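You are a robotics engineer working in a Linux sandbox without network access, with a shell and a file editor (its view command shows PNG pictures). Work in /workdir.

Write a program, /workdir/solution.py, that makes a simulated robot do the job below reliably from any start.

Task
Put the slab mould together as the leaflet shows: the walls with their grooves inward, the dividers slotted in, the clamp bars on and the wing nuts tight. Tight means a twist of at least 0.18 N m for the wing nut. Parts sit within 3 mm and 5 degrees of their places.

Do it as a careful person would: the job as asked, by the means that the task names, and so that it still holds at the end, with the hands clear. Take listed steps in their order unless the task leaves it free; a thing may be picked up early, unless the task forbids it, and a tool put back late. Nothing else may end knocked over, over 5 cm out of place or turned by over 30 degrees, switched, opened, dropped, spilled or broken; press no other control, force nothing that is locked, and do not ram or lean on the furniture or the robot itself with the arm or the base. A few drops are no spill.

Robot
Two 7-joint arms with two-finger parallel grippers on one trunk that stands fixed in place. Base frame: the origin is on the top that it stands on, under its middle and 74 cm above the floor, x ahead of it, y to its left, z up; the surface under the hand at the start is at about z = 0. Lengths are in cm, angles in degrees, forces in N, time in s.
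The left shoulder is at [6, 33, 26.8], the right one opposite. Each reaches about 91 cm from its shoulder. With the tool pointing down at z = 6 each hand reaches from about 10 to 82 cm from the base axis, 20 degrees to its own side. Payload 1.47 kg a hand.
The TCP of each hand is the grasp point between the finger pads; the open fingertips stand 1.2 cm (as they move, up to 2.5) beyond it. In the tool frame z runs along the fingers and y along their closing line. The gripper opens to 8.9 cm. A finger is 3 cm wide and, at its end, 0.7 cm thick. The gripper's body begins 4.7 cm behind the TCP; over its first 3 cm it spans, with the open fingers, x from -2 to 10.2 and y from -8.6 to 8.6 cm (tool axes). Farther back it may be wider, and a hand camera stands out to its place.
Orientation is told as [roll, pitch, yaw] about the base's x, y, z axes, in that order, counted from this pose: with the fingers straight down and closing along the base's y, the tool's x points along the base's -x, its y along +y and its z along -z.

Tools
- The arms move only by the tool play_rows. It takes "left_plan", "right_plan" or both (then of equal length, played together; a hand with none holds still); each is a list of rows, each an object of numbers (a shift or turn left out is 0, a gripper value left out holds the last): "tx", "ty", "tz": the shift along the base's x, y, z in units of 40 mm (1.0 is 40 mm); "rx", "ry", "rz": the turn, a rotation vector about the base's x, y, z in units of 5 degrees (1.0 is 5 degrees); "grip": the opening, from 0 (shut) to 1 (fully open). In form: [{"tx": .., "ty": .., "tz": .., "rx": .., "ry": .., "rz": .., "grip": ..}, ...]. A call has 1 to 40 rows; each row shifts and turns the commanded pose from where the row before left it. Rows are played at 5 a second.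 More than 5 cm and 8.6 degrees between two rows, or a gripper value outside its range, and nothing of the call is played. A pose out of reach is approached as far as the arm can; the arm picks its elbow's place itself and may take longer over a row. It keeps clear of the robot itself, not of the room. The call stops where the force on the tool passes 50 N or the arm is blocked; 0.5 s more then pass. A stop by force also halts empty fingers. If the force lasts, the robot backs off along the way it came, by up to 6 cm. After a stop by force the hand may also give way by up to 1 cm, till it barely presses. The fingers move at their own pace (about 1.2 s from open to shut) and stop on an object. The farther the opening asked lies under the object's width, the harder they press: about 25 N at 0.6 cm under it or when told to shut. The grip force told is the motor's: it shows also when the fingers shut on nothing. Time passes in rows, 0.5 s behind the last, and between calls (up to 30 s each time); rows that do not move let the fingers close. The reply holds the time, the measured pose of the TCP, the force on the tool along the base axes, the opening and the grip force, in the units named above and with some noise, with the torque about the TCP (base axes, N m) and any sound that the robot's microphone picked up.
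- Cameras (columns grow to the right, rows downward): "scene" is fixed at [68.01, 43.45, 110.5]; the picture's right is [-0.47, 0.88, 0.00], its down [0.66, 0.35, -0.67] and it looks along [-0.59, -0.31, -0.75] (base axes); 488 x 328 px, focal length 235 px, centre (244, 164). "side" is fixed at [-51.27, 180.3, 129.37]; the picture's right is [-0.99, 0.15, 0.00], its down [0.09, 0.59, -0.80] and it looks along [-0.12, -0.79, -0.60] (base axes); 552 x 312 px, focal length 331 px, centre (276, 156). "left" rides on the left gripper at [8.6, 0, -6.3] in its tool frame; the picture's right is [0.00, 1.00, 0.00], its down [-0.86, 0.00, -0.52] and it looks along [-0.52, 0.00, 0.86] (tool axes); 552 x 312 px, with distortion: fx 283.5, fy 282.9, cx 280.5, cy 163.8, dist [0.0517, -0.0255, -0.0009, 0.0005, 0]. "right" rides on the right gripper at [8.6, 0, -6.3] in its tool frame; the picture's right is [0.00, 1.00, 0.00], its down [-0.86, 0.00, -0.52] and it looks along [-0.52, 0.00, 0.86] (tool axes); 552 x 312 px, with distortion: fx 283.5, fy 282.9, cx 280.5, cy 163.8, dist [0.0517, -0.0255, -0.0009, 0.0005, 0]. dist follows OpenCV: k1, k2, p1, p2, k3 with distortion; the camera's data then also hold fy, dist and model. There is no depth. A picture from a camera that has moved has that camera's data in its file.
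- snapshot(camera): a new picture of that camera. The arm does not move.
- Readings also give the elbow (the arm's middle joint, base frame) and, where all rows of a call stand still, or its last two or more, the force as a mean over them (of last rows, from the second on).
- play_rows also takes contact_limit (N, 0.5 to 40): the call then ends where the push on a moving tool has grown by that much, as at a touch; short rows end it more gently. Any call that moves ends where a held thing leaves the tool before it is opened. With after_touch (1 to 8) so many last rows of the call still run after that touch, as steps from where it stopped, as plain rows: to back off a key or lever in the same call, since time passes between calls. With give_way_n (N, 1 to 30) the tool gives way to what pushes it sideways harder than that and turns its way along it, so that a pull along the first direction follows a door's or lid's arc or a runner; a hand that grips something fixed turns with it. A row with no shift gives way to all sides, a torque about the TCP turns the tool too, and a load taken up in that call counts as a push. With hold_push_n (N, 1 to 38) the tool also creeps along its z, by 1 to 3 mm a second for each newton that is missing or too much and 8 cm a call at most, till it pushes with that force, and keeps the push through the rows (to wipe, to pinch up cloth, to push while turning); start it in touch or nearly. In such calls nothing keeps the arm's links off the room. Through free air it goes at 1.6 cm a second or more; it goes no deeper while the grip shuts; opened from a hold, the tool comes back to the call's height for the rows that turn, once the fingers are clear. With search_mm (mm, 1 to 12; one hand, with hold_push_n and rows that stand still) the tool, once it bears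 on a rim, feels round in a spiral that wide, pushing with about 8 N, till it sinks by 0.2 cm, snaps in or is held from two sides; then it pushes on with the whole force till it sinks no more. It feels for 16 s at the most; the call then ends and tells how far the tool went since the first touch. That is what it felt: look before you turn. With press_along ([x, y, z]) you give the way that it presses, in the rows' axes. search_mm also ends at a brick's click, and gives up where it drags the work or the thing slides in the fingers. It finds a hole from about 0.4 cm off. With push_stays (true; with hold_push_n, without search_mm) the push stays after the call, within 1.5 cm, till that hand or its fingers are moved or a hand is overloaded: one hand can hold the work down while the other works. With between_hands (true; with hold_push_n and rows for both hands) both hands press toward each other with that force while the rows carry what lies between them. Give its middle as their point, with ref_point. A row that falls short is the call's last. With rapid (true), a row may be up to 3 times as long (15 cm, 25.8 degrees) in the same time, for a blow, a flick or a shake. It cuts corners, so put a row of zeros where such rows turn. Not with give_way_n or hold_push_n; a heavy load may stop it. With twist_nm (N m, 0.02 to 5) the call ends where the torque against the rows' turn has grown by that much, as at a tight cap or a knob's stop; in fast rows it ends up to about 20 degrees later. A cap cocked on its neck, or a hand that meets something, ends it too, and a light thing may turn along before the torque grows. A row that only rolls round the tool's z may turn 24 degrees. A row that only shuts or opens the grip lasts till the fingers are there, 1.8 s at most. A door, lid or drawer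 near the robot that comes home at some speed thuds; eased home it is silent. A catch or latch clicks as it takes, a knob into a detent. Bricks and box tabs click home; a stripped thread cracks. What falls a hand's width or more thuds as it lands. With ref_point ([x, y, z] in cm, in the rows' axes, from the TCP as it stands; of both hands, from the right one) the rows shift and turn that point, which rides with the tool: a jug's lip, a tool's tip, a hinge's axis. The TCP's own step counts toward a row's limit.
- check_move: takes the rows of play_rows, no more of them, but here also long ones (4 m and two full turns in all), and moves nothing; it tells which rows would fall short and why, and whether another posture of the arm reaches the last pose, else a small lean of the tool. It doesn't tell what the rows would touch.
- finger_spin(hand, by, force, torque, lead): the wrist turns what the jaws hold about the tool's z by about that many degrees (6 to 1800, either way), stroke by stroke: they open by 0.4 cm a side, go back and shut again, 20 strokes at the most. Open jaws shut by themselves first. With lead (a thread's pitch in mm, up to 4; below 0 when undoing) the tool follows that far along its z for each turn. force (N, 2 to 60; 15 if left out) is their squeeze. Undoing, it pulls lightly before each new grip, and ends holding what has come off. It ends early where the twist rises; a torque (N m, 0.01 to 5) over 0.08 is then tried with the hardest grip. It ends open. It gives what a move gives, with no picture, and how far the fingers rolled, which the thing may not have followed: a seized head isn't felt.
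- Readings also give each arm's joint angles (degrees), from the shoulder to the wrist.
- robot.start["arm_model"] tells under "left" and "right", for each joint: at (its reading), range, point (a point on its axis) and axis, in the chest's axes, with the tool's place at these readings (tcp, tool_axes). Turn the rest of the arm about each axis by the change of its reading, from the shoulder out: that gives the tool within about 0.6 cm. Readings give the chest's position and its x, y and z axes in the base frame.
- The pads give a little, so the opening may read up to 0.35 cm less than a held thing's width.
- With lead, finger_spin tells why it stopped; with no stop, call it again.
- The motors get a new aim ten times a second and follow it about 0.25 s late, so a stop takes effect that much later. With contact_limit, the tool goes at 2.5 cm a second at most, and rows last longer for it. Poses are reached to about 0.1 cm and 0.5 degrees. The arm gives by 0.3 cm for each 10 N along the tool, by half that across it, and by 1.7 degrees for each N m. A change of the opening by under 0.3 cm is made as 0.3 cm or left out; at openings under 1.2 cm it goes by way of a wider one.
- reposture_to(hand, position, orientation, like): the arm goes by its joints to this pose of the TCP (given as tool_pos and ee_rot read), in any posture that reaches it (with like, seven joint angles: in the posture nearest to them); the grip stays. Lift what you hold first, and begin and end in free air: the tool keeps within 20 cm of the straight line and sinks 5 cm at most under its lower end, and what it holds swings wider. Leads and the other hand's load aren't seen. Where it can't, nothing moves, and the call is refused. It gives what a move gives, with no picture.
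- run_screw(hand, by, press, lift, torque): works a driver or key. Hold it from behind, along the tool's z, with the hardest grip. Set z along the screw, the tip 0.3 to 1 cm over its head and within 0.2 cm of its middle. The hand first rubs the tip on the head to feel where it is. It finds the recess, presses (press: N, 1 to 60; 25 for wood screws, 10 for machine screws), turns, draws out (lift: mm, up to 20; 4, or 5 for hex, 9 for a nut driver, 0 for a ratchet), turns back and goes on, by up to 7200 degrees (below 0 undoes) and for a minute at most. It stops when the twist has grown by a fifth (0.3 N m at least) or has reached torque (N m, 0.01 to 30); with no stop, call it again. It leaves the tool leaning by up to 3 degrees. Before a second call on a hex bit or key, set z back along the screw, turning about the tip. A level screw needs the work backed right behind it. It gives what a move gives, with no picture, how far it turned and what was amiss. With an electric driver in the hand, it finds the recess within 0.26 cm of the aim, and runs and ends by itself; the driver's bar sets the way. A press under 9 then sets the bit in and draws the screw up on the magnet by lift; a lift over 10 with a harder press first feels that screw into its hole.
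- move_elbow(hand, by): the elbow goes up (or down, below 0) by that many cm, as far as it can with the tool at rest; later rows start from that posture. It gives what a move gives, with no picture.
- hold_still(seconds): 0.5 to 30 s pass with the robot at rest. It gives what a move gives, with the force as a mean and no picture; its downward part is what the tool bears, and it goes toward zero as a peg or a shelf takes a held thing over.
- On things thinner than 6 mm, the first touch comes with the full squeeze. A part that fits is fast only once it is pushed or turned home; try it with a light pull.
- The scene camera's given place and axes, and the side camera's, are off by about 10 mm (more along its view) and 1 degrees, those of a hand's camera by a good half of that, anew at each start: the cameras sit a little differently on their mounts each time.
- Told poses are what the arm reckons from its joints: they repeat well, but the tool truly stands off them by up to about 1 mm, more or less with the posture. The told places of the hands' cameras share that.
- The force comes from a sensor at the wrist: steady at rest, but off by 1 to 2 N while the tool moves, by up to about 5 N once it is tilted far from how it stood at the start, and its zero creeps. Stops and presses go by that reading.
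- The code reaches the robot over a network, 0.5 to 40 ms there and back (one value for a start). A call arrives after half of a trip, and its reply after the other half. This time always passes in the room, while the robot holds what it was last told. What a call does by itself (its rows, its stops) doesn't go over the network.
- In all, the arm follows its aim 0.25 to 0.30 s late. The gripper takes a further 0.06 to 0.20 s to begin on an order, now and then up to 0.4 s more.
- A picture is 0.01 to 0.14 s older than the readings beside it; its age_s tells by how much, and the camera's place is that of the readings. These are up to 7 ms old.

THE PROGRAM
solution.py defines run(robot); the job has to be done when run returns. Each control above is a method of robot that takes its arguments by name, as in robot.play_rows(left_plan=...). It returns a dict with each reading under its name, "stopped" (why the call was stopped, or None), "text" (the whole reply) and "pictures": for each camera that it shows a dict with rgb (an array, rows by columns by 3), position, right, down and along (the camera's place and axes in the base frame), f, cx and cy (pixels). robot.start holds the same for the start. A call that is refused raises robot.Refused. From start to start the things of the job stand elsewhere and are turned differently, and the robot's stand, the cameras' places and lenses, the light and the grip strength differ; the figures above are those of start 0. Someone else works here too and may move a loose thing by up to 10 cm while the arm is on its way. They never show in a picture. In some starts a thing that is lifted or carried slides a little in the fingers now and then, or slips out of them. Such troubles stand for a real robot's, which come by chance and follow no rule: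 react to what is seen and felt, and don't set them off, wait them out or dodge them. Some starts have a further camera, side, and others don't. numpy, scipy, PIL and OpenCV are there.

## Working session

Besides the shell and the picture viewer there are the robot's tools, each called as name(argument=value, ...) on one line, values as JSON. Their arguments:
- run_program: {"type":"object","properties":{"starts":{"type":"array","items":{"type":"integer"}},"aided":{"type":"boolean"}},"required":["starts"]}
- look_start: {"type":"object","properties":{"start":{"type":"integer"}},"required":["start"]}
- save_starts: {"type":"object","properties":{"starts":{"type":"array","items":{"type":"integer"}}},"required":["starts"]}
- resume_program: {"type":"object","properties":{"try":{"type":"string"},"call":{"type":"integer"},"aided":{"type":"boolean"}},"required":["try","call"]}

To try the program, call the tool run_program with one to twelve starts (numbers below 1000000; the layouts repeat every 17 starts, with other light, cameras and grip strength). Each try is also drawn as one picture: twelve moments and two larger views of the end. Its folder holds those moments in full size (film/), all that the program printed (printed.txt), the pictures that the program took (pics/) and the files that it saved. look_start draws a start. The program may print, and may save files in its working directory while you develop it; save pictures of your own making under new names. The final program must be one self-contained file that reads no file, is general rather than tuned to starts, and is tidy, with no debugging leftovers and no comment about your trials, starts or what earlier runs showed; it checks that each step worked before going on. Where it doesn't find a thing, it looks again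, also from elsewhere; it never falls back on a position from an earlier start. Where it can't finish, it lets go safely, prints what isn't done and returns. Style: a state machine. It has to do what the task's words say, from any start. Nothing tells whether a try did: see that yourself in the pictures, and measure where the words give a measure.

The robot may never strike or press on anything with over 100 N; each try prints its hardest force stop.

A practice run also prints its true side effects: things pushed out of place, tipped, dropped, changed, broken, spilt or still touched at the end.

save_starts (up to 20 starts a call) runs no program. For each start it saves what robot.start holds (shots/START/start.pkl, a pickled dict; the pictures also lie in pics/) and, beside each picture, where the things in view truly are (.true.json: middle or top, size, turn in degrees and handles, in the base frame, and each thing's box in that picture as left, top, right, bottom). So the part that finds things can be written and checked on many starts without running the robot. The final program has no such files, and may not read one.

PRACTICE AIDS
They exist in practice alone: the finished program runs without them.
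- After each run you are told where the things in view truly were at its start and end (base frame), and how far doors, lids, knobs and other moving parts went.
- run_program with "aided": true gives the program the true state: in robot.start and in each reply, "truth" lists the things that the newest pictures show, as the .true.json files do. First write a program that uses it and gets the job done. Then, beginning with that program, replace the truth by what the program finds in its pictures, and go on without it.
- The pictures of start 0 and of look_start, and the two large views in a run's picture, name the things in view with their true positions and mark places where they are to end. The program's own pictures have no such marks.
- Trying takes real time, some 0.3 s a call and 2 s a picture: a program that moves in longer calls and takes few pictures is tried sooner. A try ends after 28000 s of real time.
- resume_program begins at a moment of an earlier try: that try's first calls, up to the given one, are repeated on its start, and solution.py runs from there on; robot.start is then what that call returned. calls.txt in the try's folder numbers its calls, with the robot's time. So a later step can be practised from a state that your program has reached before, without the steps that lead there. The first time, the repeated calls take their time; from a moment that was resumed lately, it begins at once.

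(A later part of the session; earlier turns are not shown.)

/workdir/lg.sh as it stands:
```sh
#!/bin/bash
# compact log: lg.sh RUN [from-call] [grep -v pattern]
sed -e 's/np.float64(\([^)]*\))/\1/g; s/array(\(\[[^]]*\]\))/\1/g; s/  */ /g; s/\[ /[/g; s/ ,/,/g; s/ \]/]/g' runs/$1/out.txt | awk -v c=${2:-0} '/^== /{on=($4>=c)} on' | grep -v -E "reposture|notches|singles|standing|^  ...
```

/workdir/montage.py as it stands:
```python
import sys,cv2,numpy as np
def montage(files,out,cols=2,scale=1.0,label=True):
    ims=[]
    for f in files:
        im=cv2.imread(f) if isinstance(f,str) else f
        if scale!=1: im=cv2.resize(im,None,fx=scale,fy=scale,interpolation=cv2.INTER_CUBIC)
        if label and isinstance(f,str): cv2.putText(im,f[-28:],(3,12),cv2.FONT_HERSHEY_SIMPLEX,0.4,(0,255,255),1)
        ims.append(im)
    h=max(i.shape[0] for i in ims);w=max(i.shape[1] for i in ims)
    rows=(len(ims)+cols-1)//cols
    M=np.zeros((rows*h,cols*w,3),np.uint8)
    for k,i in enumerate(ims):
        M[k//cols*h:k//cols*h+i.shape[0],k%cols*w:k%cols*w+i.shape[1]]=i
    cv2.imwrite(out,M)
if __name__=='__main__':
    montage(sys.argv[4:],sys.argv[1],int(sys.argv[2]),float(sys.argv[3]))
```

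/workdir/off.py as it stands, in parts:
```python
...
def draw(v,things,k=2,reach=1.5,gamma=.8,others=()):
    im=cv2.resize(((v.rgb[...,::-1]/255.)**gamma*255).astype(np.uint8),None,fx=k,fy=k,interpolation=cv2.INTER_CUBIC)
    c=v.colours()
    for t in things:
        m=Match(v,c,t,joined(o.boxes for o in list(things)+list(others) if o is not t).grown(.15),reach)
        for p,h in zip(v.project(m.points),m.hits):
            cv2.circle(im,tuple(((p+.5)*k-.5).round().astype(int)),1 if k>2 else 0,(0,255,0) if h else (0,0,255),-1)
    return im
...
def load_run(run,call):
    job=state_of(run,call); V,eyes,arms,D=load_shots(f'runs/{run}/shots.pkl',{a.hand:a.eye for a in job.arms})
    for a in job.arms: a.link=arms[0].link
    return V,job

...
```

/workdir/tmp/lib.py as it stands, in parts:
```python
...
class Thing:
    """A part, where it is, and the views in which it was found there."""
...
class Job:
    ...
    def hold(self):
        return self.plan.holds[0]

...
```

```bash
cd /workdir && for s in 43 50; do echo "--- $s"; W=150 ./lg.sh 029_start$s 170 "^ (long|short) |way " | awk '/^== seat/{n=0} /peck| at /{n++; if(n>4) next} {print}' | head -75; done
```

```text
--- 43
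== pick_up call 170 real 415 clock 340.2 shot 38
 down False ([0.002, -0.032, 0.044], [0.023, -0.071, -0.219])
 gripped 1.2 1.2 ([0.012, -0.012, -0.036], [-0.378, 0.227, -0.22])
== line_up call 176 real 422 clock 349.3 shot 38
 refit q 0.80 0.95 [79. 20.] [0.067 -0.093 0. 0. 0. 0.073] [0.005 0.005 0. 0. 0. 0.042]
 mould q 1.00 n 304 [0.004 -0.007 0.007 -0.013 -0.031 -0.002] [0.011 0.005 0.008 0.055 0.046 0.043]
 rest True [0. -9.5 2.8] 0.023 ([0.1, 0.5, -0.5], [-0.08, 0.04, 0.01])
 refit q 0.99 0.91 [79. 20.] [-0.029 0.008 -0. -0. 0. 0.017] [0.004 0.004 0. 0. 0. 0.039]
 mould q 0.68 n 75 [-0.002 -0.002 0.024 -0.006 -0.001 0.07] [0.15 0.021 0.076 0.07 0.07 0.063]
 line up ([0.013, -0.006, 0.017], [0.1, 0., 0.069])
 refit q 0.98 0.86 [79. 20.] [-0.013 -0. -0. -0. 0. 0.002] [0.004 0.004 0. 0. 0. 0.039]
 mould q 0.74 n 74 [-0.004 0.009 0.045 -0.011 -0.003 0.007] [0.15 0.02 0.072 0.069 0.07 0.062]
 line up ([0.022, 0.003, 0.038], [0.1, 0., 0.075])
== seat call 192 real 448 clock 373.5 shot 41
 peck [0 0 0] [0.007 -0.03 1.122] -0.07
 at -0.45 [-0.002 -0.012 0.352]
 pressed [0. 0.] -0.04 [[-0.096, 0.8, -0.8], [-0.12, 0.001, 0.01]]
== let_go call 209 real 471 clock 395.4 shot 41
 press long wall [-6.476 0.004 7.473] -0.065 [0. 0.7 -0.4]
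== check_part call 215 real 479 clock 404.7 shot 41
 mould q 0.91 n 502 [0.06 -0.046 -0.011 0.016 0.139 -0.043] [0.008 0.003 0.008 0.026 0.038 0.017]
== choose call 218 real 481 clock 408.2 shot 42
 plan short wall [35.884 14.9 3.291] [('right', [1.5, -0., 4.825], [0., 0., -1.], 0.3, [9., 0., 2.], 0)] [] None
== hover call 218 real 482 clock 408.2 shot 42
 refit q 1.00 0.98 [138. 46.] [0.049 0.143 0.032 -0. 0. 0.118] [0.005 0.003 0.01 0. 0. 0.036]
 relocated [35.835 14.757 3.323] [-0.049 -0.143 0.032] [0. -0. 0.118]
== pick_up call 222 real 489 clock 418.8 shot 43
 down False ([0.038, 0.037, 0.011], [-0.054, 0.08, 0.264])
 gripped 1.2 1.2 ([0.048, 0.027, -0.039], [-0.154, -0.02, 0.265])
 TROUBLE the short wall slipped out of the right hand
 from [45.2 27.8 15.8 106.8 -10.1 47.1 -113.7] goal [34.26 14.76 12.79] [59.407 22.322 0. 104.64 -0.076 53.348 -120.423]
 at right [34.3 14.71 12.76] [-0.3 0.1 -0.2] [44.1 23.2 17.2 104.6 -8.4 53.7 -114.8] F [0. 0.6 -0.4] T [-0.1 0.02 0.] w 0.0 19.9
 stopped in row 3 (right hand): the held thing left the tool; the commanded pose is now the measured one
== search_near call 228 real 496 clock 427.8 shot 43
 stray 0.68 q 0.99 0.98 gap 0.19 False True [35.311 16.576 2.567] [0.001 1. -0.011] [0.005 0.005 0.003 0.143 0.038 0.058]
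 stray 0.68 q 0.99 0.98 gap 0.19 False True [35.311 16.576 2.567] [0.001 1. -0.011] [0.005 0.005 0.003 0.143 0.038 0.058]
 stray 0.68 q 0.99 0.98 gap 0.19 False True [35.311 16.576 2.567] [0.001 1. -0.011] [0.005 0.005 0.003 0.143 0.038 0.058]
 stray 0.51 q 0.48 0.15 gap -1.68 False False [35.857 18.882 5.88] [0.003 -0.715 -0.699] [0.019 0.007 0.014 0.146 0.117 0.062]
 stray 0.39 q 0.34 0.17 gap 3.55 False False [38.121 23.698 9.039] [0.016 0.411 -0.912] [0.012 0.018 0.007 0.393 0.076 0.055]
 stray 0.38 q 0.43 0.36 gap 1.29 False False [38.052 22.558 8.645] [0.001 0.091 -0.996] [0.007 0.019 0.006 0.461 0.083 0.046]
 find short wall [34.3 14.71 2.] [([35.311, 16.576, 2.567], [0.001, 1., -0.011])]
== choose call 248 real 536 clock 470.0 shot 47
 plan short wall [35.889 19.902 3.279] [('right', [-3.5, -0.525, 4.77], [0., 0.208, -0.978], 5.0, None, 0), ('left', [3.5, -1.92, 2.5], [0., 1., -0.],
== hover call 248 real 578 clock 470.0 shot 47
 refit q 0.96 0.80 [134. 28.] [0.066 -0.226 0.031 -0. -0. -0.215] [0.01 0.006 0.023 0. 0. 0.034]
 relocated [35.822 20.129 3.31] [-0.067 0.226 0.031] [0. 0. -0.215]
== pick_up call 260 real 616 clock 535.1 shot 48
 down True ([0.081, 0.007, 0.146], [0.044, -0.105, 0.083])
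 gripped 1.25 1.2 ([0.061, 0.037, 0.016], [-0.356, -0.204, -0.115])
== hand_over call 267 real 625 clock 545.7 shot 48
 refit q 0.87 0.90 [75. 39.] [-0.12 -0.045 -0.192 -0.281 0.399 0.001] [0.021 0.015 0.009 0.139 0.07 0.204]
 reach (0, 0) ([-0.011, -0.068, -0.011], [-0.144, 0.205, -0.261])
 taken 4.99 ([-0.8, 0.3, 1.8], [-0.18, -0.01, 0.03])
== hand_over call 292 real 674 clock 595.8 shot 50
 refit q 0.19 0.15 [132. 31.] [-0.204 0.003 -0.273 4.371 -3.001 0.735] [0.015 0.009 0.016 0.386 0.102 0.126]
 reach (0, 0) ([-0.01, -0.061, -0.059], [-0.288, -0.09, -0.059])
 taken 1.2 ([0.4, -1.1, -0.6], [-0.23, 0.06, -0.03])
== line_up call 314 real 725 clock 644.9 shot 52
 refit q 0.58 0.55 [53. 20.] [0.791 -0.076 -0. -0. 0. 0.266] [0.003 0.006 0. 0. 0. 0.079]
 mould q 1.00 n 423 [-0.016 0.057 0.059 -0.203 0.015 0.155] [0.004 0.005 0.006 0.031 0.032 0.025]
 rest True [11.75 0. 2.8] 0.031 ([-0.4, 0.7, -1.], [-0.08, -0.06, 0.])
 refit q 0.62 0.48 [52. 21.] [-0.016 -0.025 -0. -0. 0. -0.181] [0.003 0.007 0. 0. 0. 0.074]
 mould q 0.96 n 165 [0.021 -0.001 0.063 -0.074 -0.004 -0.12] [0.004 0.008 0.007 0.054 0.044 0.03]
 line up ([-0.007, -0.016, 0.034], [0.001, 0.1, 0.074])
 refit q 0.64 0.52 [52. 21.] [-0.001 -0. -0. -0. 0. -0.006] [0.003 0.007 0. 0. 0. 0.073]
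 mould q 0.99 n 166 [0.004 -0.002 0.064 -0.077 -0.001 0.006] [0.004 0.008 0.007 0.054 0.044 0.029]
 line up ([-0.005, -0.015, 0.035], [0.001, 0.1, 0.091])
== seat call 331 real 762 clock 678.9 shot 55
 peck [0 0 0] [-0.014 0.004 5.326] 0.01
 at -0.07 [-0.071 -0.046 4.928]
 peck [0. 0.06 0.] [0.014 0.084 5.323] 0.01
 at 0.0 [-0.035 0.084 5.005]
 TROUBLE the short wall did not go in
== regroup call 416 real 865 clock 781.9 shot 55
== line_up call 417 real 868 clock 784.8 shot 55
--- 50
== seat call 188 real 448 clock 380.9 shot 41
 peck [0 0 0] [0.028 -0.012 1.089] 0.04
 at -0.49 [-0.002 -0.014 0.309]
 pressed [0. 0.] 0.03 [[0.425, -0.583, -0.1], [0.156, 0.107, 0.01]]
== let_go call 199 real 464 clock 395.7 shot 41
 press long wall [5.966 -0.004 7.728] 0.002 [-1.2 -0.3 0.3]
== check_part call 205 real 473 clock 405.1 shot 41
 mould q 0.92 n 553 [0.046 -0.05 -0.02 -0.019 -0.038 0.027] [0.009 0.003 0.008 0.026 0.033 0.018]
== choose call 208 real 476 clock 409.2 shot 42
 plan short wall [35.956 -4.95 3.392] [('left', [-1.5, 0., 4.825], [0., 0., -1.], 0.6, [9., 0., 2.], 0)] [] None
== hover call 208 real 477 clock 409.2 shot 42
 refit q 1.00 0.98 [139. 46.] [0.052 0.061 -0.054 -0. -0. -0.053] [0.005 0.003 0.009 0. 0. 0.03]
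 relocated [35.904 -5.011 3.338] [-0.052 -0.061 -0.054] [0. 0. -0.053]
== pick_up call 219 real 495 clock 437.8 shot 43
 down False ([0.006, 0.039, -0.052], [0.323, 0.002, 0.251])
 gripped 1.18 1.2 ([0.016, 0.039, -0.032], [0.323, 0.002, 0.251])
== line_up call 225 real 502 clock 446.8 shot 43
 refit q 0.85 0.95 [42. 18.] [0.013 0.021 -0. 0. -0. -0.096] [0.002 0.007 0. 0. 0. 0.086]
 mould q 0.99 n 422 [-0.119 -0.008 0.079 -0.131 -0.042 -0.136] [0.004 0.005 0.006 0.032 0.031 0.021]
 rest True [11.75 0. 2.8] -0.065 ([-0.4, 0.5, 0.4], [0.02, 0.11, -0.04])
 refit q 0.90 0.95 [42. 18.] [-0.005 0.01 -0. 0. -0. -0.01] [0.002 0.008 0. 0. 0. 0.092]
 mould q 0.97 n 189 [0.028 0.012 0.007 -0.049 -0.082 -0.011] [0.004 0.006 0.006 0.045 0.04 0.029]
 line up ([-0.037, 0.021, -0.022], [0.004, 0.1, 0.057])
 refit q 0.88 0.95 [42. 18.] [-0.015 0.005 -0. 0. -0. -0.001] [0.002 0.008 0. 0. 0. 0.097]
 mould q 0.97 n 192 [-0.014 -0. -0.022 -0.068 -0.057 -0.038] [0.004 0.006 0.006 0.045 0.039 0.028]
 line up ([0.023, -0.01, -0.102], [0.004, 0.1, 0.052])
== seat call 239 real 528 clock 471.2 shot 46
 peck [0 0 0] [0.014 -0. 5.249] -0.05
 at -0.44 [0.015 -0.01 4.559]
 pressed [0. 0.] 0.09 [[0.314, -0.286, 0.1], [-0.027, -0.061, -0.01]]
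== let_go call 244 real 541 clock 484.8 shot 46
 press short wall [5.137 0. 7.478] 0.002 [0.1 -0.1 0.2]
== check_part call 250 real 550 clock 494.5 shot 46
 mould q 0.89 n 560 [0.025 -0.01 0.031 -0.049 -0.105 0.001] [0.003 0.006 0.007 0.042 0.02 0.019]
== choose call 253 real 553 clock 498.4 shot 47
 plan short wall [35.95 0.034 3.399] [('right', [1.5, -0., 4.825], [0., 0., -1.], 0.9, [-9., 0., 2.], 0)] [] None
== hover call 253 real 553 clock 498.4 shot 47
 refit q 1.00 0.98 [139. 46.] [0.044 -0.008 -0.07 0. -0. 0.107] [0.005 0.003 0.01 0. 0. 0.03]
 relocated [35.906 0.043 3.329] [-0.044 0.008 -0.07] [-0. 0. 0.107]
== pick_up call 264 real 574 clock 531.5 shot 48
 down False ([-0.062, 0.033, -0.051], [0.081, 0.108, 0.139])
 gripped 1.18 1.2 ([-0.062, 0.033, -0.041], [0.081, 0.108, 0.139])
== line_up call 270 real 581 clock 540.5 shot 48
 refit q 0.75 0.95 [42. 18.] [-0.129 0.022 -0. 0. 0. -0.015] [0.002 0.008 0. 0. 0. 0.088]
 mould q 0.98 n 345 [0.018 -0.006 0.028 -0.042 -0.081 0.145] [0.006 0.006 0.007 0.037 0.038 0.02]
 rest True [-11.75 0. 2.8] 0.192 ([-0.5, -0.3, 0.6], [0.06, -0.02, -0.01])
 refit q 0.73 0.95 [42. 18.] [-0.097 -0.015 -0. -0. 0. 0.171] [0.002 0.01 0. 0. 0. 0.107]
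 mould q 0.86 n 191 [-0. -0.01 0.003 -0.025 -0.127 -0.032] [0.005 0.007 0.007 0.046 0.044 0.031]
 line up ([0.094, -0.011, -0.075], [0.1, -0.004, -0.282])
 refit q 0.67 0.95 [40. 18.] [-0.084 -0.042 -0. -0. 0. 0.241] [0.002 0.011 0. 0. 0. 0.117]
 mould q 0.96 n 166 [0. 0.004 -0.001 -0.021 -0.129 0.038] [0.005 0.007 0.006 0.045 0.043 0.03]
 line up ([0.073, 0.029, 0.041], [0.104, 0.095, -0.28])
== seat call 291 real 617 clock 577.4 shot 51
 peck [0 0 0] [0.018 0.001 5.342] 0.08
 at -0.0 [0.076 0.002 4.996]
 peck [0. 0.06 0.] [0.023 0.072 5.306] -0.02
 at -0.04 [0.073 0.043 4.963]
 TROUBLE the short wall did not go in
== regroup call 387 real 717 clock 691.8 shot 51
== line_up call 389 real 720 clock 695.9 shot 51
 refit q 0.50 0.95 [40. 18.] [-0.031 0.069 -0. 0. 0. -0.358] [0.002 0.02 0. 0. 0. 0.191]
 mould q 0.91 n 414 [0.02 0.019 0.012 0.006 -0.04 -0.037] [0.004 0.006 0.006 0.036 0.037 0.023]
 rest True [-11.75 0. 2.8] 0.944 ([3.8, 0., -0.8], [0.03, -0.43, -0.03])
 refit q 0.62 0.95 [46. 20.] [-0.197 0.102 -0. -0. -0. -0.037] [0.003 0.005 0. 0. 0. 0.068]
 mould q 0.85 n 261 [-0.011 0.012 0.009 -0.029 -0.124 -0.098] [0.004 0.007 0.007 0.046 0.041 0.026]
 line up ([0.162, -0.134, 0.017], [0.11, 0.096, -0.077])
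 refit q 0.59 0.95 [43. 20.] [-0.034 -0.01 -0. -0. -0. -0.024] [0.003 0.006 0. 0. 0. 0.072]
 mould q 0.94 n 240 [-0.025 -0.013 0.02 -0.015 -0.076 -0.037] [0.005 0.007 0.006 0.045 0.041 0.026]
 line up ([0.001, -0.016, -0.022], [-0.095, 0.005, -0.011])
== seat call 417 real 757 clock 732.3 shot 54
 peck [0 0 0] [-0.002 0.035 5.272] 0.01
 at -0.48 [-0.053 0.053 4.522]
 pressed [0. 0.] 3.94 [[-1.078, -0.545, -0.6], [0.057, -0.178, -0.02]]
 pressed [0.09 0.] 3.88 [[-0.791, -0.233, 0.4], [0.032, -0.279, 0.]]
 pressed [-0.09 0.] 3.87 [[-0.891, -0.237, -0.5], [-0.022, -0.191, -0.01]]
```

```bash
cd /workdir && cat t30.py t31.py; python t31.py 029_start43 "short wall" 47 58 2>&1 | cut -c1-200; python t31.py 029_start50 "short wall" 48 58 2>&1 | cut -c1-200
```

```text
exec(open('off.py').read())
run,call,shot=sys.argv[1],int(sys.argv[2]),int(sys.argv[3])
V,job=load_run(run,call)
v=V[shot]
for t in v.truth: print(t['name'],t['centre'],t.get('turn'), {k:x for k,x in t.items() if k not in('name','centre','box','turn')})
m=job.mould
for t in m.things: print('EST',t.kind.name,t.middle,t.pose.yaw)
for a in job.arms:
    if a.held: 
        l=Thing(a.held.kind,v.tool@a.held.pose); print('HELD',l.middle,l.pose.yaw,a.held.pose.p)
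        cv2.imwrite('tmp/m1.png',draw(v,m.things+[l],k=3))
exec(open('off.py').read())
run,name=sys.argv[1],sys.argv[2]
D=pickle.load(open(f'runs/{run}/shots.pkl','rb'))
for i in range(int(sys.argv[3]),min(int(sys.argv[4]),len(D['shots']))):
    s=D['shots'][i]; r=s['reading']; h=s['hand']; p=np.array(r[h+'_tool_pos'])
    ts=[t for t in r.get('truth',[]) if t['name']==name]
    t=min(ts,key=lambda t:np.linalg.norm(np.array(t['centre'])-p),default=None)
    print(i,s['tag'],h,p,r[h+'_ee_rot'],'w',r[h+'_gripper_width'],'gf',r[h+'_grasp_force'],t and (np.array(t['centre'])-p,t['yaw'],t['tilt'],t['foot_top_z']))
47 hover right [39.39 21.97 12.4 ] [12.2, -0.2, -179.8] w 2.21 gf 0.2 (array([-3.49, -1.97, -9.1 ]), 180.0, 7, [0.8, 5.9])
48 hand_over right [43.73 19.04 10.7 ] [-51.0, -0.3, -169.0] w 1.2 gf 28.0 (array([-3.63,  0.96, -1.4 ]), -169.0, 51, [7.3, 11.4])
49 hand_over left [35.48 25.03 16.19] [-39.1, 0.3, 10.9] w 6.48 gf 0.0 (array([ 4.62, -5.03, -6.89]), -169.0, 51, [7.3, 11.4])
50 hand_over left [34.41 13.74 10.85] [44.8, -0.3, -170.9] w 4.99 gf 27.7 (array([-3.41, -2.04, -1.45]), 9.0, 135, [7.2, 11.6])
51 hand_over right [30.73  4.98 15.98] [45.1, 0.4, 9.2] w 2.71 gf 0.1 (array([ 0.27,  6.72, -6.58]), 9.0, 135, [7.2, 11.6])
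52 line_up right [ 43.3  -11.37  16.75] [0.1, 0.1, -89.8] w 1.2 gf 27.5 (array([ 0.  , -1.23, -2.45]), -90.0, 180, [11.8, 16.8])
53 line_up right [ 43.2  -12.07  12.38] [0.1, 0.0, -89.9] w 1.2 gf 28.1 (array([ 0.1 , -1.23, -2.38]), -90.0, 180, [7.5, 12.5])
54 line_up right [ 43.2  -12.07  12.38] [0.1, 0.0, -89.9] w 1.2 gf 28.1 (array([ 0.1 , -1.23, -2.38]), -90.0, 180, [7.5, 12.5])
55 line_up right [ 43.18 -12.13  16.78] [0.1, 0.0, -89.8] w 1.2 gf 28.1 (array([ 0.02, -1.27, -2.38]), -90.0, 180, [11.8, 16.9])
56 line_up right [ 43.21 -12.13  12.38] [-0.1, -0.6, -89.9] w 1.2 gf 28.2 (array([-0.01, -1.27, -2.38]), -90.0, 179, [7.4, 12.6])
57 line_up right [ 43.24 -12.13  12.26] [0.0, -0.4, -90.0] w 1.2 gf 28.2 (array([-0.04, -1.27, -2.36]), -90.0, 179, [7.3, 12.5])
48 line_up right [ 34.38 -41.37  16.81] [-0.1, 0.0, 177.6] w 1.18 gf 27.0 (array([-1.48,  0.07, -2.61]), -2.0, 2, [11.4, 16.9])
49 line_up right [ 34.59 -41.24  12.65] [0.1, -0.2, 177.8] w 1.18 gf 26.8 (array([-1.49,  0.04, -3.15]), -2.0, 4, [6.4, 12.6])
50 line_up right [ 34.7  -41.24  12.53] [0.1, -0.1, 177.6] w 1.18 gf 26.8 (array([-1.4 ,  0.04, -3.53]), -2.0, 7, [5.6, 12.5])
51 line_up right [ 34.75 -41.2   16.94] [0.0, -0.3, 177.3] w 1.18 gf 26.6 (array([-1.35,  0.  , -3.54]), -3.0, 7, [10.0, 16.9])
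52 line_up right [ 34.71 -41.18  13.58] [0.1, 0.6, 177.3] w 1.18 gf 27.0 (array([-1.41,  0.08, -3.48]), -3.0, 6, [6.7, 13.6])
53 line_up right [ 34.9  -41.32  13.63] [-0.1, 0.5, 177.3] w 1.18 gf 26.8 (array([-1.4 ,  0.12, -3.43]), -3.0, 6, [6.7, 13.6])
54 line_up right [ 34.91 -41.38  17.95] [0.1, 0.4, 177.5] w 1.18 gf 27.0 (array([-1.11, -0.02, -3.45]), -2.0, 18, [9.4, 19.5])
55 line_up right [ 34.94 -41.32  17.92] [-0.3, 0.5, 176.9] w 1.18 gf 27.0 (array([-1.34,  0.02, -3.42]), -3.0, 7, [11.0, 18.1])
56 line_up right [ 34.92 -41.37  12.91] [0.0, 0.5, 176.5] w 1.18 gf 26.9 (array([-1.32,  0.07, -3.61]), -4.0, 6, [6.0, 12.7])
57 line_up right [ 34.92 -41.31  12.87] [0.0, 0.6, 177.0] w 1.18 gf 26.8 (array([-1.32,  0.11, -3.57]), -3.0, 6, [5.9, 12.6])
```

```bash
cd /workdir && cat show.py | head -20; python - <<'P'
from off import *
out=[]
for run,call,shots in (('029_start43',314,(50,51)),('029_start43',331,(52,54)),('029_start50',291,(48,50))):
    V,job=load_run(run,call); arm=job.hold.arm
    for n in shots:
        v=V[n]; th=[Thing(arm.held.kind,v.tool@arm.held.pose)] if v.hand==arm.hand else []
        out.append(cv2.resize(draw(v,th,2),None,fx=.6,fy=.6,interpolation=cv2.INTER_AREA))
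cv2.imwrite('tmp/m1.png',np.vstack([np.hstack(out[i:i+2]) for i in (0,2,4)]))
P
```

```text
import pickle,cv2,sys
sys.path.insert(0,'.')
from montage import montage
D=pickle.load(open(f'runs/{sys.argv[1]}/shots.pkl','rb'))
k=float(sys.argv[2]); ims=[D['shots'][int(i)]['picture']['rgb'][...,::-1].copy() for i in sys.argv[3:]]
montage([cv2.resize(((i/255.)**.75*255).astype('uint8'),None,fx=k,fy=k,interpolation=cv2.INTER_CUBIC) for i in ims],'tmp/m1.png',2 if k>1 else 3)
```

View /workdir/tmp/m1.png

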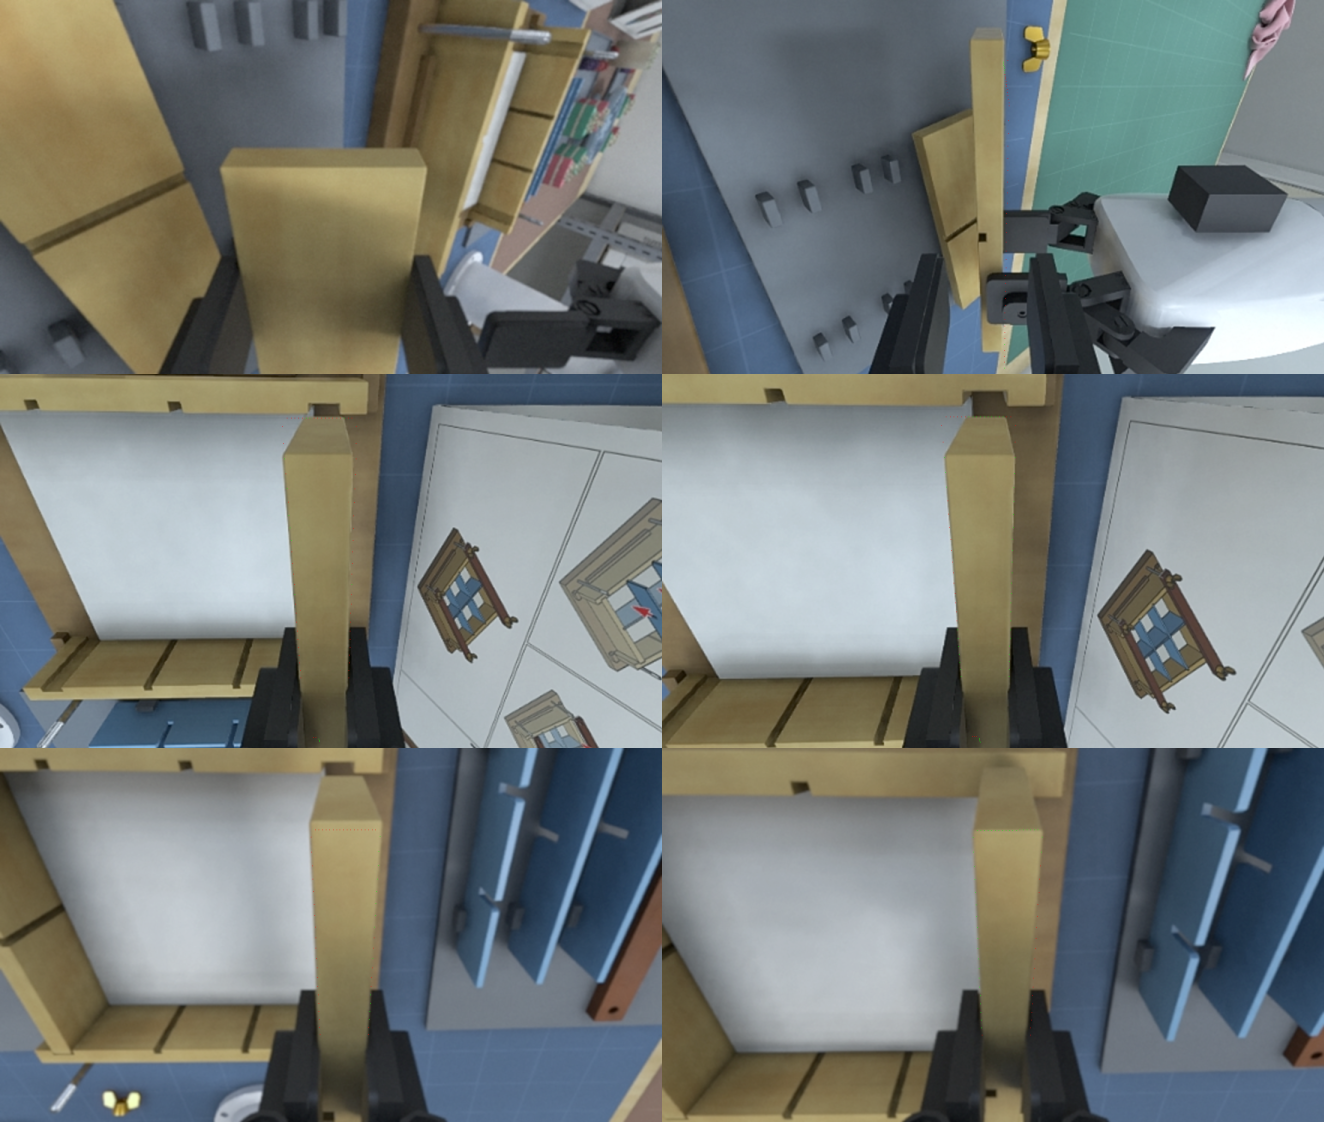

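```bash
cd /workdir && wc -l src/* && cat src/a_head.py src/b_boxes.py src/c_arm.py
```

```text
   119 src/a_head.py
    85 src/b_boxes.py
   304 src/c_arm.py
   181 src/d_parts.py
   202 src/e_camera.py
   190 src/f_find.py
   118 src/f_nuts.py
   106 src/f_strays.py
    98 src/fa_mould.py
   216 src/g_room.py
   246 src/ga_grips.py
   629 src/h_job.py
  2494 total
"""Assembles the slab mould: long walls, short walls, dividers, clamp bars and wing nuts.

Lengths are in cm and angles in degrees. The job runs as a state machine (class Job).
"""
import contextlib
import functools
import itertools
import math

import cv2
import numpy as np
from scipy.spatial.transform import Rotation

HANDS = ("left", "right")
X, Y, Z = np.eye(3)
TOOL_DOWN = np.diag([-1.0, 1.0, -1.0])


class Trouble(Exception):
    """A step did not work; the state machine decides how to go on."""


class Refusal(Trouble):
    """The robot would not carry out a call."""


class MouldMoved(Trouble):
    """The mould is not where it was thought to be."""


class Missing(Trouble):
    """A part is not where it was thought to be; it was last known near a point."""

    def __init__(self, text, kind, point):
        super().__init__(text)
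        self.kind, self.point = kind, point


# ---------------------------------------------------------------- poses

def spin(vector):
    """Rotation matrix of a rotation vector in degrees."""
    return cv2.Rodrigues(np.radians(np.asarray(vector, float)))[0]


def spin_of(matrix):
    """Rotation vector in degrees of a rotation matrix."""
    return Rotation.from_matrix(matrix).as_rotvec(degrees=True)


def wrap(angle, period=360.0):
    return (angle + period / 2) % period - period / 2


def heading(vector):
    return math.degrees(math.atan2(vector[1], vector[0]))


def direction(angle):
    return np.array([math.cos(math.radians(angle)), math.sin(math.radians(angle)), 0.0])


def unit(vector):
    return vector / np.linalg.norm(vector)


class Pose:
    """A rigid placement: position p and axes R (as columns)."""

    def __init__(self, p=(0, 0, 0), R=None):
        self.p = np.array(p, float)
        self.R = np.eye(3) if R is None else np.array(R, float)

    def __matmul__(self, other):
        return Pose(self.p + self.R @ other.p, self.R @ other.R)

    def __call__(self, points):
        return np.asarray(points, float) @ self.R.T + self.p

    def local(self, points):
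        return (np.asarray(points, float) - self.p) @ self.R

    def inv(self):
        return Pose(-self.p @ self.R, self.R.T)

    def moved(self, shift):
        return Pose(self.p + shift, self.R)

    def raised(self, height):
        return self.moved(height * Z)

    def backed(self, distance):
        """This pose, drawn back along its own z."""
        return self.moved(-distance * self.R[:, 2])

    def at_height(self, height):
        return self.raised(height - self.p[2])

    def turned(self, vector, about=None):
        """This pose turned by a rotation vector (outer axes) about a point."""
        about = self.p if about is None else np.asarray(about, float)
        turn = spin(vector)
        return Pose(about + turn @ (self.p - about), turn @ self.R)

    def gap(self, other):
        """Shift and turn (outer axes) that lead from this pose to the other."""
        return other.p - self.p, spin_of(other.R @ self.R.T)

    @property
    def yaw(self):
        return heading(self.R[:, 0])


def flat(x, y, z=0.0, yaw=0.0):
    return Pose((x, y, z), spin(yaw * Z))


def tool_axes(yaw, pitch=0.0, roll=0.0):
    return spin(yaw * Z) @ spin(pitch * Y) @ spin(roll * X) @ TOOL_DOWN


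# ---------------------------------------------------------------- boxes

class Boxes:
    """A set of boxes in any orientation; they stand for all that can hide or hit something."""

    def __init__(self, centres=(), axes=(), halves=()):
        self.centres = np.reshape(centres, (-1, 3)).astype(float)
        self.axes = np.reshape(axes, (-1, 3, 3)).astype(float)
        self.halves = np.reshape(halves, (-1, 3)).astype(float)

    @staticmethod
    def spanning(*spans):
        """Upright boxes, each given as (x0, x1, y0, y1, z0, z1)."""
        ends = np.reshape(spans, (-1, 3, 2))
        return Boxes(ends.mean(2), [np.eye(3)] * len(ends), np.abs(ends[..., 1] - ends[..., 0]) / 2)

    @staticmethod
    def rod(start, end, radius, overhang=0.0):
        along = unit(end - start)
        across = unit(np.cross(along, X if abs(along[2]) > 0.9 else Z))
        return Boxes((start + end) / 2, np.c_[along, across, np.cross(along, across)],
                     (np.linalg.norm(end - start) / 2 + overhang, radius, radius))

    @staticmethod
    def column(x, y, radius, low, high):
        """A round column, as three boxes that make a hexagon."""
        return Boxes([(x, y, (low + high) / 2)] * 3, [spin(60 * turn * Z) for turn in range(3)],
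                     [(radius, 0.58 * radius, (high - low) / 2)] * 3)

    def __add__(self, other):
        return Boxes(np.r_[self.centres, other.centres], np.r_[self.axes, other.axes],
                     np.r_[self.halves, other.halves])

    def placed(self, pose):
        return Boxes(pose(self.centres), pose.R @ self.axes, self.halves)

    def grown(self, margin):
        return Boxes(self.centres, self.axes, self.halves + margin)

    def above(self, height):
        """The boxes that reach over a height."""
        tall = self.corners()[..., 2].max(1) > height
        return Boxes(self.centres[tall], self.axes[tall], self.halves[tall])

    def corners(self):
        signs = np.array([(x, y, z) for x in (-1, 1) for y in (-1, 1) for z in (-1, 1)])
        return self.centres[:, None] + (signs * self.halves[:, None]) @ self.axes.transpose(0, 2, 1)

    def distance(self, other):
        """Lower bound of the gap between two sets (separating axes); below 0 they overlap."""
        if not len(self.centres) or not len(other.centres):
            return math.inf
        between = other.centres[None] - self.centres[:, None]
        outside = np.maximum(np.abs(np.einsum("abi,bij->abj", between, other.axes)) - other.halves, 0)
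        rough = np.linalg.norm(outside, axis=2)
        a, b = np.nonzero(rough - np.linalg.norm(self.halves, axis=1)[:, None] <= rough.min())
        ours, theirs = self.axes[a].transpose(0, 2, 1), other.axes[b].transpose(0, 2, 1)
        crossed = np.cross(ours[:, :, None], theirs[:, None]).reshape(-1, 9, 3)
        lengths = np.linalg.norm(crossed, axis=2, keepdims=True)
        tests = np.concatenate([ours, theirs, np.where(lengths > 1e-3, crossed / np.maximum(lengths, 1e-3), Z)], 1)
        apart = np.abs(tests @ between[a, b, :, None])
        apart -= np.abs(tests @ self.axes[a]) @ self.halves[a, :, None]
        apart -= np.abs(tests @ other.axes[b]) @ other.halves[b, :, None]
        return float(apart.max(1).min())

    def hide(self, points, eye, slack=0.0):
        """Which points lie behind a box as seen from the eye, by more than the slack."""
        rays = points - eye
        last = 1 - slack / np.linalg.norm(rays, axis=1)
        hidden = np.zeros(len(points), bool)
        for centre, axes, half in zip(self.centres, self.axes, self.halves):
            start, way = (eye - centre) @ axes, rays @ axes + 1e-9
            low, high = (-half - start) / way, (half - start) / way
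            enter, leave = np.minimum(low, high).max(1), np.maximum(low, high).min(1)
            hidden |= (enter < leave) & (enter > 0) & (enter < last)
        return hidden


def joined(sets):
    return sum(sets, Boxes())


BENCH = Boxes.spanning((-200, 200, -200, 200, -10, -0.25))

# ---------------------------------------------------------------- arms

FULL_OPEN = 8.87
CAMERA_AT = np.array([8.6, 0.0, -6.3])
CAMERA_SLANT = 31.2
CAMERA_ALONG = spin(-CAMERA_SLANT * Y) @ Z
LOST = "left the tool"
FOLDED = 179.0  # with the elbow bent further than this, the arm has to swing it out sideways


def finger_reach(opening):
    """How far the fingertips stand beyond the TCP at this opening."""
    return float(np.interp(opening, [0, 1.3, 2.7, 4.0, 5.0, 6.2, 7.5, 8.87],
                           [2.47, 2.53, 2.52, 2.44, 2.32, 2.09, 1.73, 1.24]))


def finger_boxes(opening):
    tip, pad, spans = finger_reach(opening), opening / 2, []
    for side in (1, -1):
        spans += [(-1.55, 1.55, side * pad, side * (pad + 0.7), tip - 5.0, tip),
                  (-1.0, 1.0, side * pad, side * (pad + 1.3), tip - 5.0, tip - 1.1),
                  (-1.7, 1.7, side * max(pad - 0.3, 0), side * (pad + 3.0), -4.7, tip - 4.3)]
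    return Boxes.spanning(*spans)


def gripper_boxes(opening, body_margin=0.0):
    """The fingers, the gripper's body, and the camera on its bracket, in the tool's frame."""
    knuckle = 6.0 + 0.29 * opening
    body = Boxes.spanning((-1.9, 1.9, 0.9 - knuckle, knuckle - 0.9, -5.6, -4.7), (-2.1, 2.1, -knuckle, knuckle, -9.0, -5.6),
                          (-3.0, 3.0, -5.6, 5.6, -10.0, -7.0), (-3.8, 3.8, -5.6, 5.6, -17.0, -10.0))
    camera = Boxes(CAMERA_AT - 1.9 * CAMERA_ALONG, spin(-CAMERA_SLANT * Y), (1.35, 1.35, 1.35))
    bracket = Boxes.rod(np.array([3.0, 0, -12.0]), CAMERA_AT - 3.0 * CAMERA_ALONG, 0.7)
    return finger_boxes(opening) + (body + camera + bracket).grown(body_margin)


class Chain:
    """Kinematics of one arm."""

    def __init__(self, model, chest):
        self.zero = np.array(model["at"], float)
        self.limits = np.array(model["range"], float)
        self.points = chest(model["point"])
        self.axes = np.array(model["axis"], float) @ chest.R.T
        self.axes /= np.linalg.norm(self.axes, axis=1)[:, None]
        axes = Rotation.from_matrix(np.array(model["tool_axes"], float).T).as_matrix()
        self.tool = chest @ Pose(model["tcp"], axes)
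        self.shoulder = self.points[0]
        self.sense = np.sign(self.axes[0, 2])

    def frames(self, joints):
        """The tool's pose, and a point and the axis of every joint."""
        R, p = np.eye(3), np.zeros(3)
        points, axes = [], []
        for point, axis, angle in zip(self.points, self.axes, joints - self.zero):
            points.append(R @ point + p)
            axes.append(R @ axis)
            R = R @ spin(axis * angle)
            p = points[-1] - R @ point
        return Pose(p, R) @ self.tool, np.array(points), np.array(axes)

    def links(self, joints):
        """Boxes around the upper arm, the forearm and the wrist."""
        tool, points, _ = self.frames(joints)
        return (Boxes.rod(points[1], points[2], 8.0, 5.0) + Boxes.rod(points[3], points[4], 7.5, 5.0)
                + Boxes.rod(points[4], points[6], 5.5, 4.5) + Boxes.rod(points[6], tool(-16 * Z), 4.2))

    def solve(self, pose, loosely=False):
        """Elbow-up joint angles for a tool pose, or None where it is out of reach."""
        azimuth = heading(pose.p - 25 * pose.R[:, 2] - self.shoulder)
        side = pose.R[:, 1]
        roll = (heading(side) - 90 - azimuth) % 360 if abs(side[2]) < 0.7 else \
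            (heading(-pose.R[:, 0]) - azimuth) % 360
        joints = np.array([self.sense * azimuth, 0, 0, 115, 0, 65, self.sense * (180 - roll)])
        free = [0, 1, 3, 4, 5, 6]
        for _ in range(40):
            tool, points, axes = self.frames(joints)
            shift, turn = tool.gap(pose)
            error = np.r_[shift, 20 * np.radians(turn)]
            if np.linalg.norm(error) < 0.02:
                joints[6] = wrap(joints[6])
                return joints if loosely or self.margin(joints) > 0 else None
            jacobian = np.c_[np.cross(axes, tool.p - points), 20 * axes].T[:, free]
            step = np.degrees(jacobian.T @ np.linalg.solve(jacobian @ jacobian.T + 0.3 * np.eye(6), error))
            joints[free] += step * min(1.0, 20 / np.abs(step).max())
        return None

    def arc(self, first, last):
        """The tool's poses on the way from one set of joint angles to another, without the ends."""
        distance = np.linalg.norm(self.frames(last)[0].p - self.frames(first)[0].p)
        count = math.ceil(max(np.abs(last - first).max() / 10, distance / 4, 1))
        return [self.frames(joints)[0] for joints in np.linspace(first, last, count + 1)[1:-1]]

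    @staticmethod
    def folding(joints):
        """The bend of the elbow; a forearm that is rolled sideways comes nearer to the shoulder."""
        return joints[3] + 7 * abs(math.sin(math.radians(joints[4])))

    def margin(self, joints):
        """Degrees left to the nearest joint limit, to a stretched elbow or wrist, or to a fully folded elbow."""
        above = np.delete(self.limits[:, 1] - joints, 3)
        return min((joints - self.limits[:, 0]).min(), above.min(), joints[3] - 27, joints[5] - 3,
                   19 + 3 * (FOLDED - self.folding(joints)))


def row(shift=(0, 0, 0), turn=(0, 0, 0), opening=None):
    values = dict(zip(("tx", "ty", "tz", "rx", "ry", "rz"),
                      [float(v) / 4 for v in shift] + [float(v) / 5 for v in turn]))
    if opening is not None:
        values["grip"] = float(np.clip(opening / FULL_OPEN, 0, 1))
    return values


def rows_between(start, end, step=3.0, turn_step=7.5):
    shift, turn = start.gap(end)
    count = max(1, math.ceil(max(np.linalg.norm(shift) / step, np.linalg.norm(turn) / turn_step)))
    return [row(shift / count, turn / count)] * count


def roll_rows(angle, step):
    """Rows that turn the tool about the vertical."""
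    count = max(1, math.ceil(abs(angle) / step))
    return [row(turn=angle / count * Z)] * count


class Link:
    """The robot and its newest readings."""

    def __init__(self, robot):
        self.robot = robot
        self.reading = dict(robot.start)

    def call(self, name, **arguments):
        try:
            reply = getattr(self.robot, name)(**arguments)
        except self.robot.Refused as refusal:
            raise Refusal(f"{name} was refused: {refusal}") from None
        self.reading.update(reply)
        return reply


class Arm:
    """Moves of one hand."""

    def __init__(self, link, hand):
        self.link, self.hand = link, hand
        start = link.robot.start
        chest = Pose(start["chest position"], Rotation.from_matrix(np.array(start["chest axes"]).T).as_matrix())
        self.chain = Chain(start["arm_model"][hand], chest)
        column = functools.partial(Boxes.column, *self.chain.shoulder[:2])
        self.stem = column(6.4, 0, 1.5) + column(5.0, 0, 33)
        self.pedestal = self.stem + column(7.5, 15, 33)
        self.held, self.held_width = None, 0.0
        self.balked = False
        self.eye = Eye()

    def read(self, name):
        return np.array(self.link.reading[f"{self.hand}_{name}"], float)

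    @property
    def pose(self):
        turn = Rotation.from_euler("xyz", self.read("ee_rot"), degrees=True).as_matrix()
        return Pose(self.read("tool_pos"), turn @ TOOL_DOWN)

    @property
    def opening(self):
        return float(self.read("gripper_width"))

    @property
    def hand_boxes(self):
        """The gripper and what it holds, in the tool's frame."""
        return gripper_boxes(self.opening) + (self.held.boxes if self.held else Boxes())

    def boxes(self, margin=0.0):
        """The whole arm as it stands now, with a margin round its links."""
        links = self.chain.links(self.read("joint angles")).grown(margin)
        return self.pedestal + links + self.hand_boxes.placed(self.pose)

    def check_hold(self, stopped=None):
        if self.held and (self.opening < self.held_width / 2 or LOST in (stopped or "")):
            kind, self.held = self.held.kind, None
            raise Missing(f"the {kind.name} slipped out of the {self.hand} hand", kind, self.pose.p)

    def play(self, rows, **options):
        """Plays rows; returns why they were stopped, or None."""
        for first in range(0, len(rows), 40):
            stopped = self.link.call("play_rows", **{f"{self.hand}_plan": rows[first:first + 40]}, **options)["stopped"]
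            self.check_hold(stopped)
            if stopped:
                return stopped
        return None

    def line(self, goal, step=3.0):
        """A straight move through free air."""
        self.follow([goal], step)

    def follow(self, path, step=3.0):
        """Moves through a list of poses in free air.

        It tries once more after a near miss, and where a thing that was only touched was taken for a lost one.
        """
        for _ in range(2):
            legs = zip([self.pose] + path, path)
            stopped = self.play([each for start, end in legs for each in rows_between(start, end, step)] + [row()])
            shift, turn = map(np.linalg.norm, self.pose.gap(path[-1]))
            if not stopped and shift < 0.6 and turn < 2:
                return
            if not stopped and shift < 2:
                path = path[-1:]
            elif LOST not in (stopped or ""):
                break
        raise Trouble(f"the {self.hand} hand did not arrive: {stopped or 'it fell short'}")

    def straighten(self):
        """Brings the elbow back over the arm where it has wandered off sideways without need."""
        plain = self.chain.solve(self.pose)
        if plain is not None and self.chain.folding(plain) < FOLDED:
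            elbows = [self.chain.frames(joints)[1][2:4] for joints in (plain, self.read("joint angles"))]
            if np.linalg.norm(elbows[0] - elbows[1], axis=1).max() > 4:
                with contextlib.suppress(Refusal):
                    self.reposture(self.pose)

    def reposture(self, goal):
        """Goes to a pose by the joints, into the elbow-up posture."""
        joints = self.chain.solve(goal)
        if joints is None:
            raise Trouble(f"a pose is out of the {self.hand} hand's reach")
        angles = Rotation.from_matrix(goal.R @ TOOL_DOWN).as_euler("xyz", degrees=True)
        self.link.call("reposture_to", hand=self.hand, position=goal.p.tolist(),
                       orientation=angles.tolist(), like=joints.tolist())
        self.check_hold()

    def set_opening(self, opening):
        self.held = None
        self.play([row(opening=opening), row()])
        return self.opening

    def shut(self):
        """Shuts the fingers; returns the width of what they hold."""
        self.play([row(opening=0), row()])
        return self.opening

    def release(self, opening, distance=7):
        """Opens the fingers and draws them back."""
        self.set_opening(opening)
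        self.line(self.pose.backed(distance))

    def take(self, thing):
        """Notes a thing as held; the pads have centred it and turned it square to them."""
        pose = self.pose.inv() @ thing.pose
        side = max(np.r_[pose.R.T, -pose.R.T], key=lambda axis: axis[1])
        pose = pose.turned(np.degrees(np.cross(side, Y)), about=2 * Z)
        self.held = Thing(thing.kind, pose.moved(-pose(thing.kind.middle)[1] * Y))
        self.held_width = self.opening

    @property
    def load(self):
        """The held part where it is in the room."""
        return Thing(self.held.kind, self.pose @ self.held.pose)

    def wrench(self):
        """Force and torque on the tool at rest."""
        self.play([row()] * 3)
        return self.read("contact_force"), self.read("wrist_torque")

    def twist(self, count):
        """The torque about the vertical on the tool at rest, as the mean of some readings."""
        readings = []
        for _ in range(count):
            self.play([row()])
            readings.append(self.read("wrist_torque")[2])
        return np.mean(readings)

    def feel(self, shift, limit=3.0, step=0.15):
        """Moves until the tool touches something; tells whether it did."""
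        shift = np.asarray(shift, float)
        count = max(1, math.ceil(np.linalg.norm(shift) / step))
        return self.play([row(shift / count)] * count, contact_limit=limit) is not None

    def settle(self, goal, reach=0.03, turn=0.09, tilt=0.13):
        """Brings the tool very near a pose.

        The arm comes to rest up to half a control step from its aim, and differently after each
        little excursion; so it makes excursions until the reading is good.
        """
        stages = ((lambda s, t: np.linalg.norm(t[:2]) < tilt, np.zeros(3), goal.R @ [0.9, 0.9, 0]),
                  (lambda s, t: abs(t[2]) < turn, np.zeros(3), 1.3 * Z),
                  (lambda s, t: np.linalg.norm(s[:2]) < reach and abs(s[2]) < 0.08, 0.5 * Z, np.zeros(3)))
        for stage, (good, away, twist) in enumerate(stages):
            for attempt in range(14):
                shift, angles = self.pose.gap(goal)
                if good(shift, angles):
                    break
                gain = 1.0 if attempt == 0 else 0.45
                angles = angles * ([1, 1, 1], [0, 0, 1], [0, 0, 0])[stage]
                lift = away if stage else 0.3 * Z
                self.play([row(lift + gain * shift, twist + gain * angles), row(-lift, -twist), row()])


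def looking_at(point, distance, yaw, slant):
    """The tool pose from which the hand camera looks at a point, so many degrees off the vertical."""
    R = tool_axes(yaw, CAMERA_SLANT - slant)
    return Pose(np.asarray(point, float) - R @ (CAMERA_AT + distance * CAMERA_ALONG), R)
```

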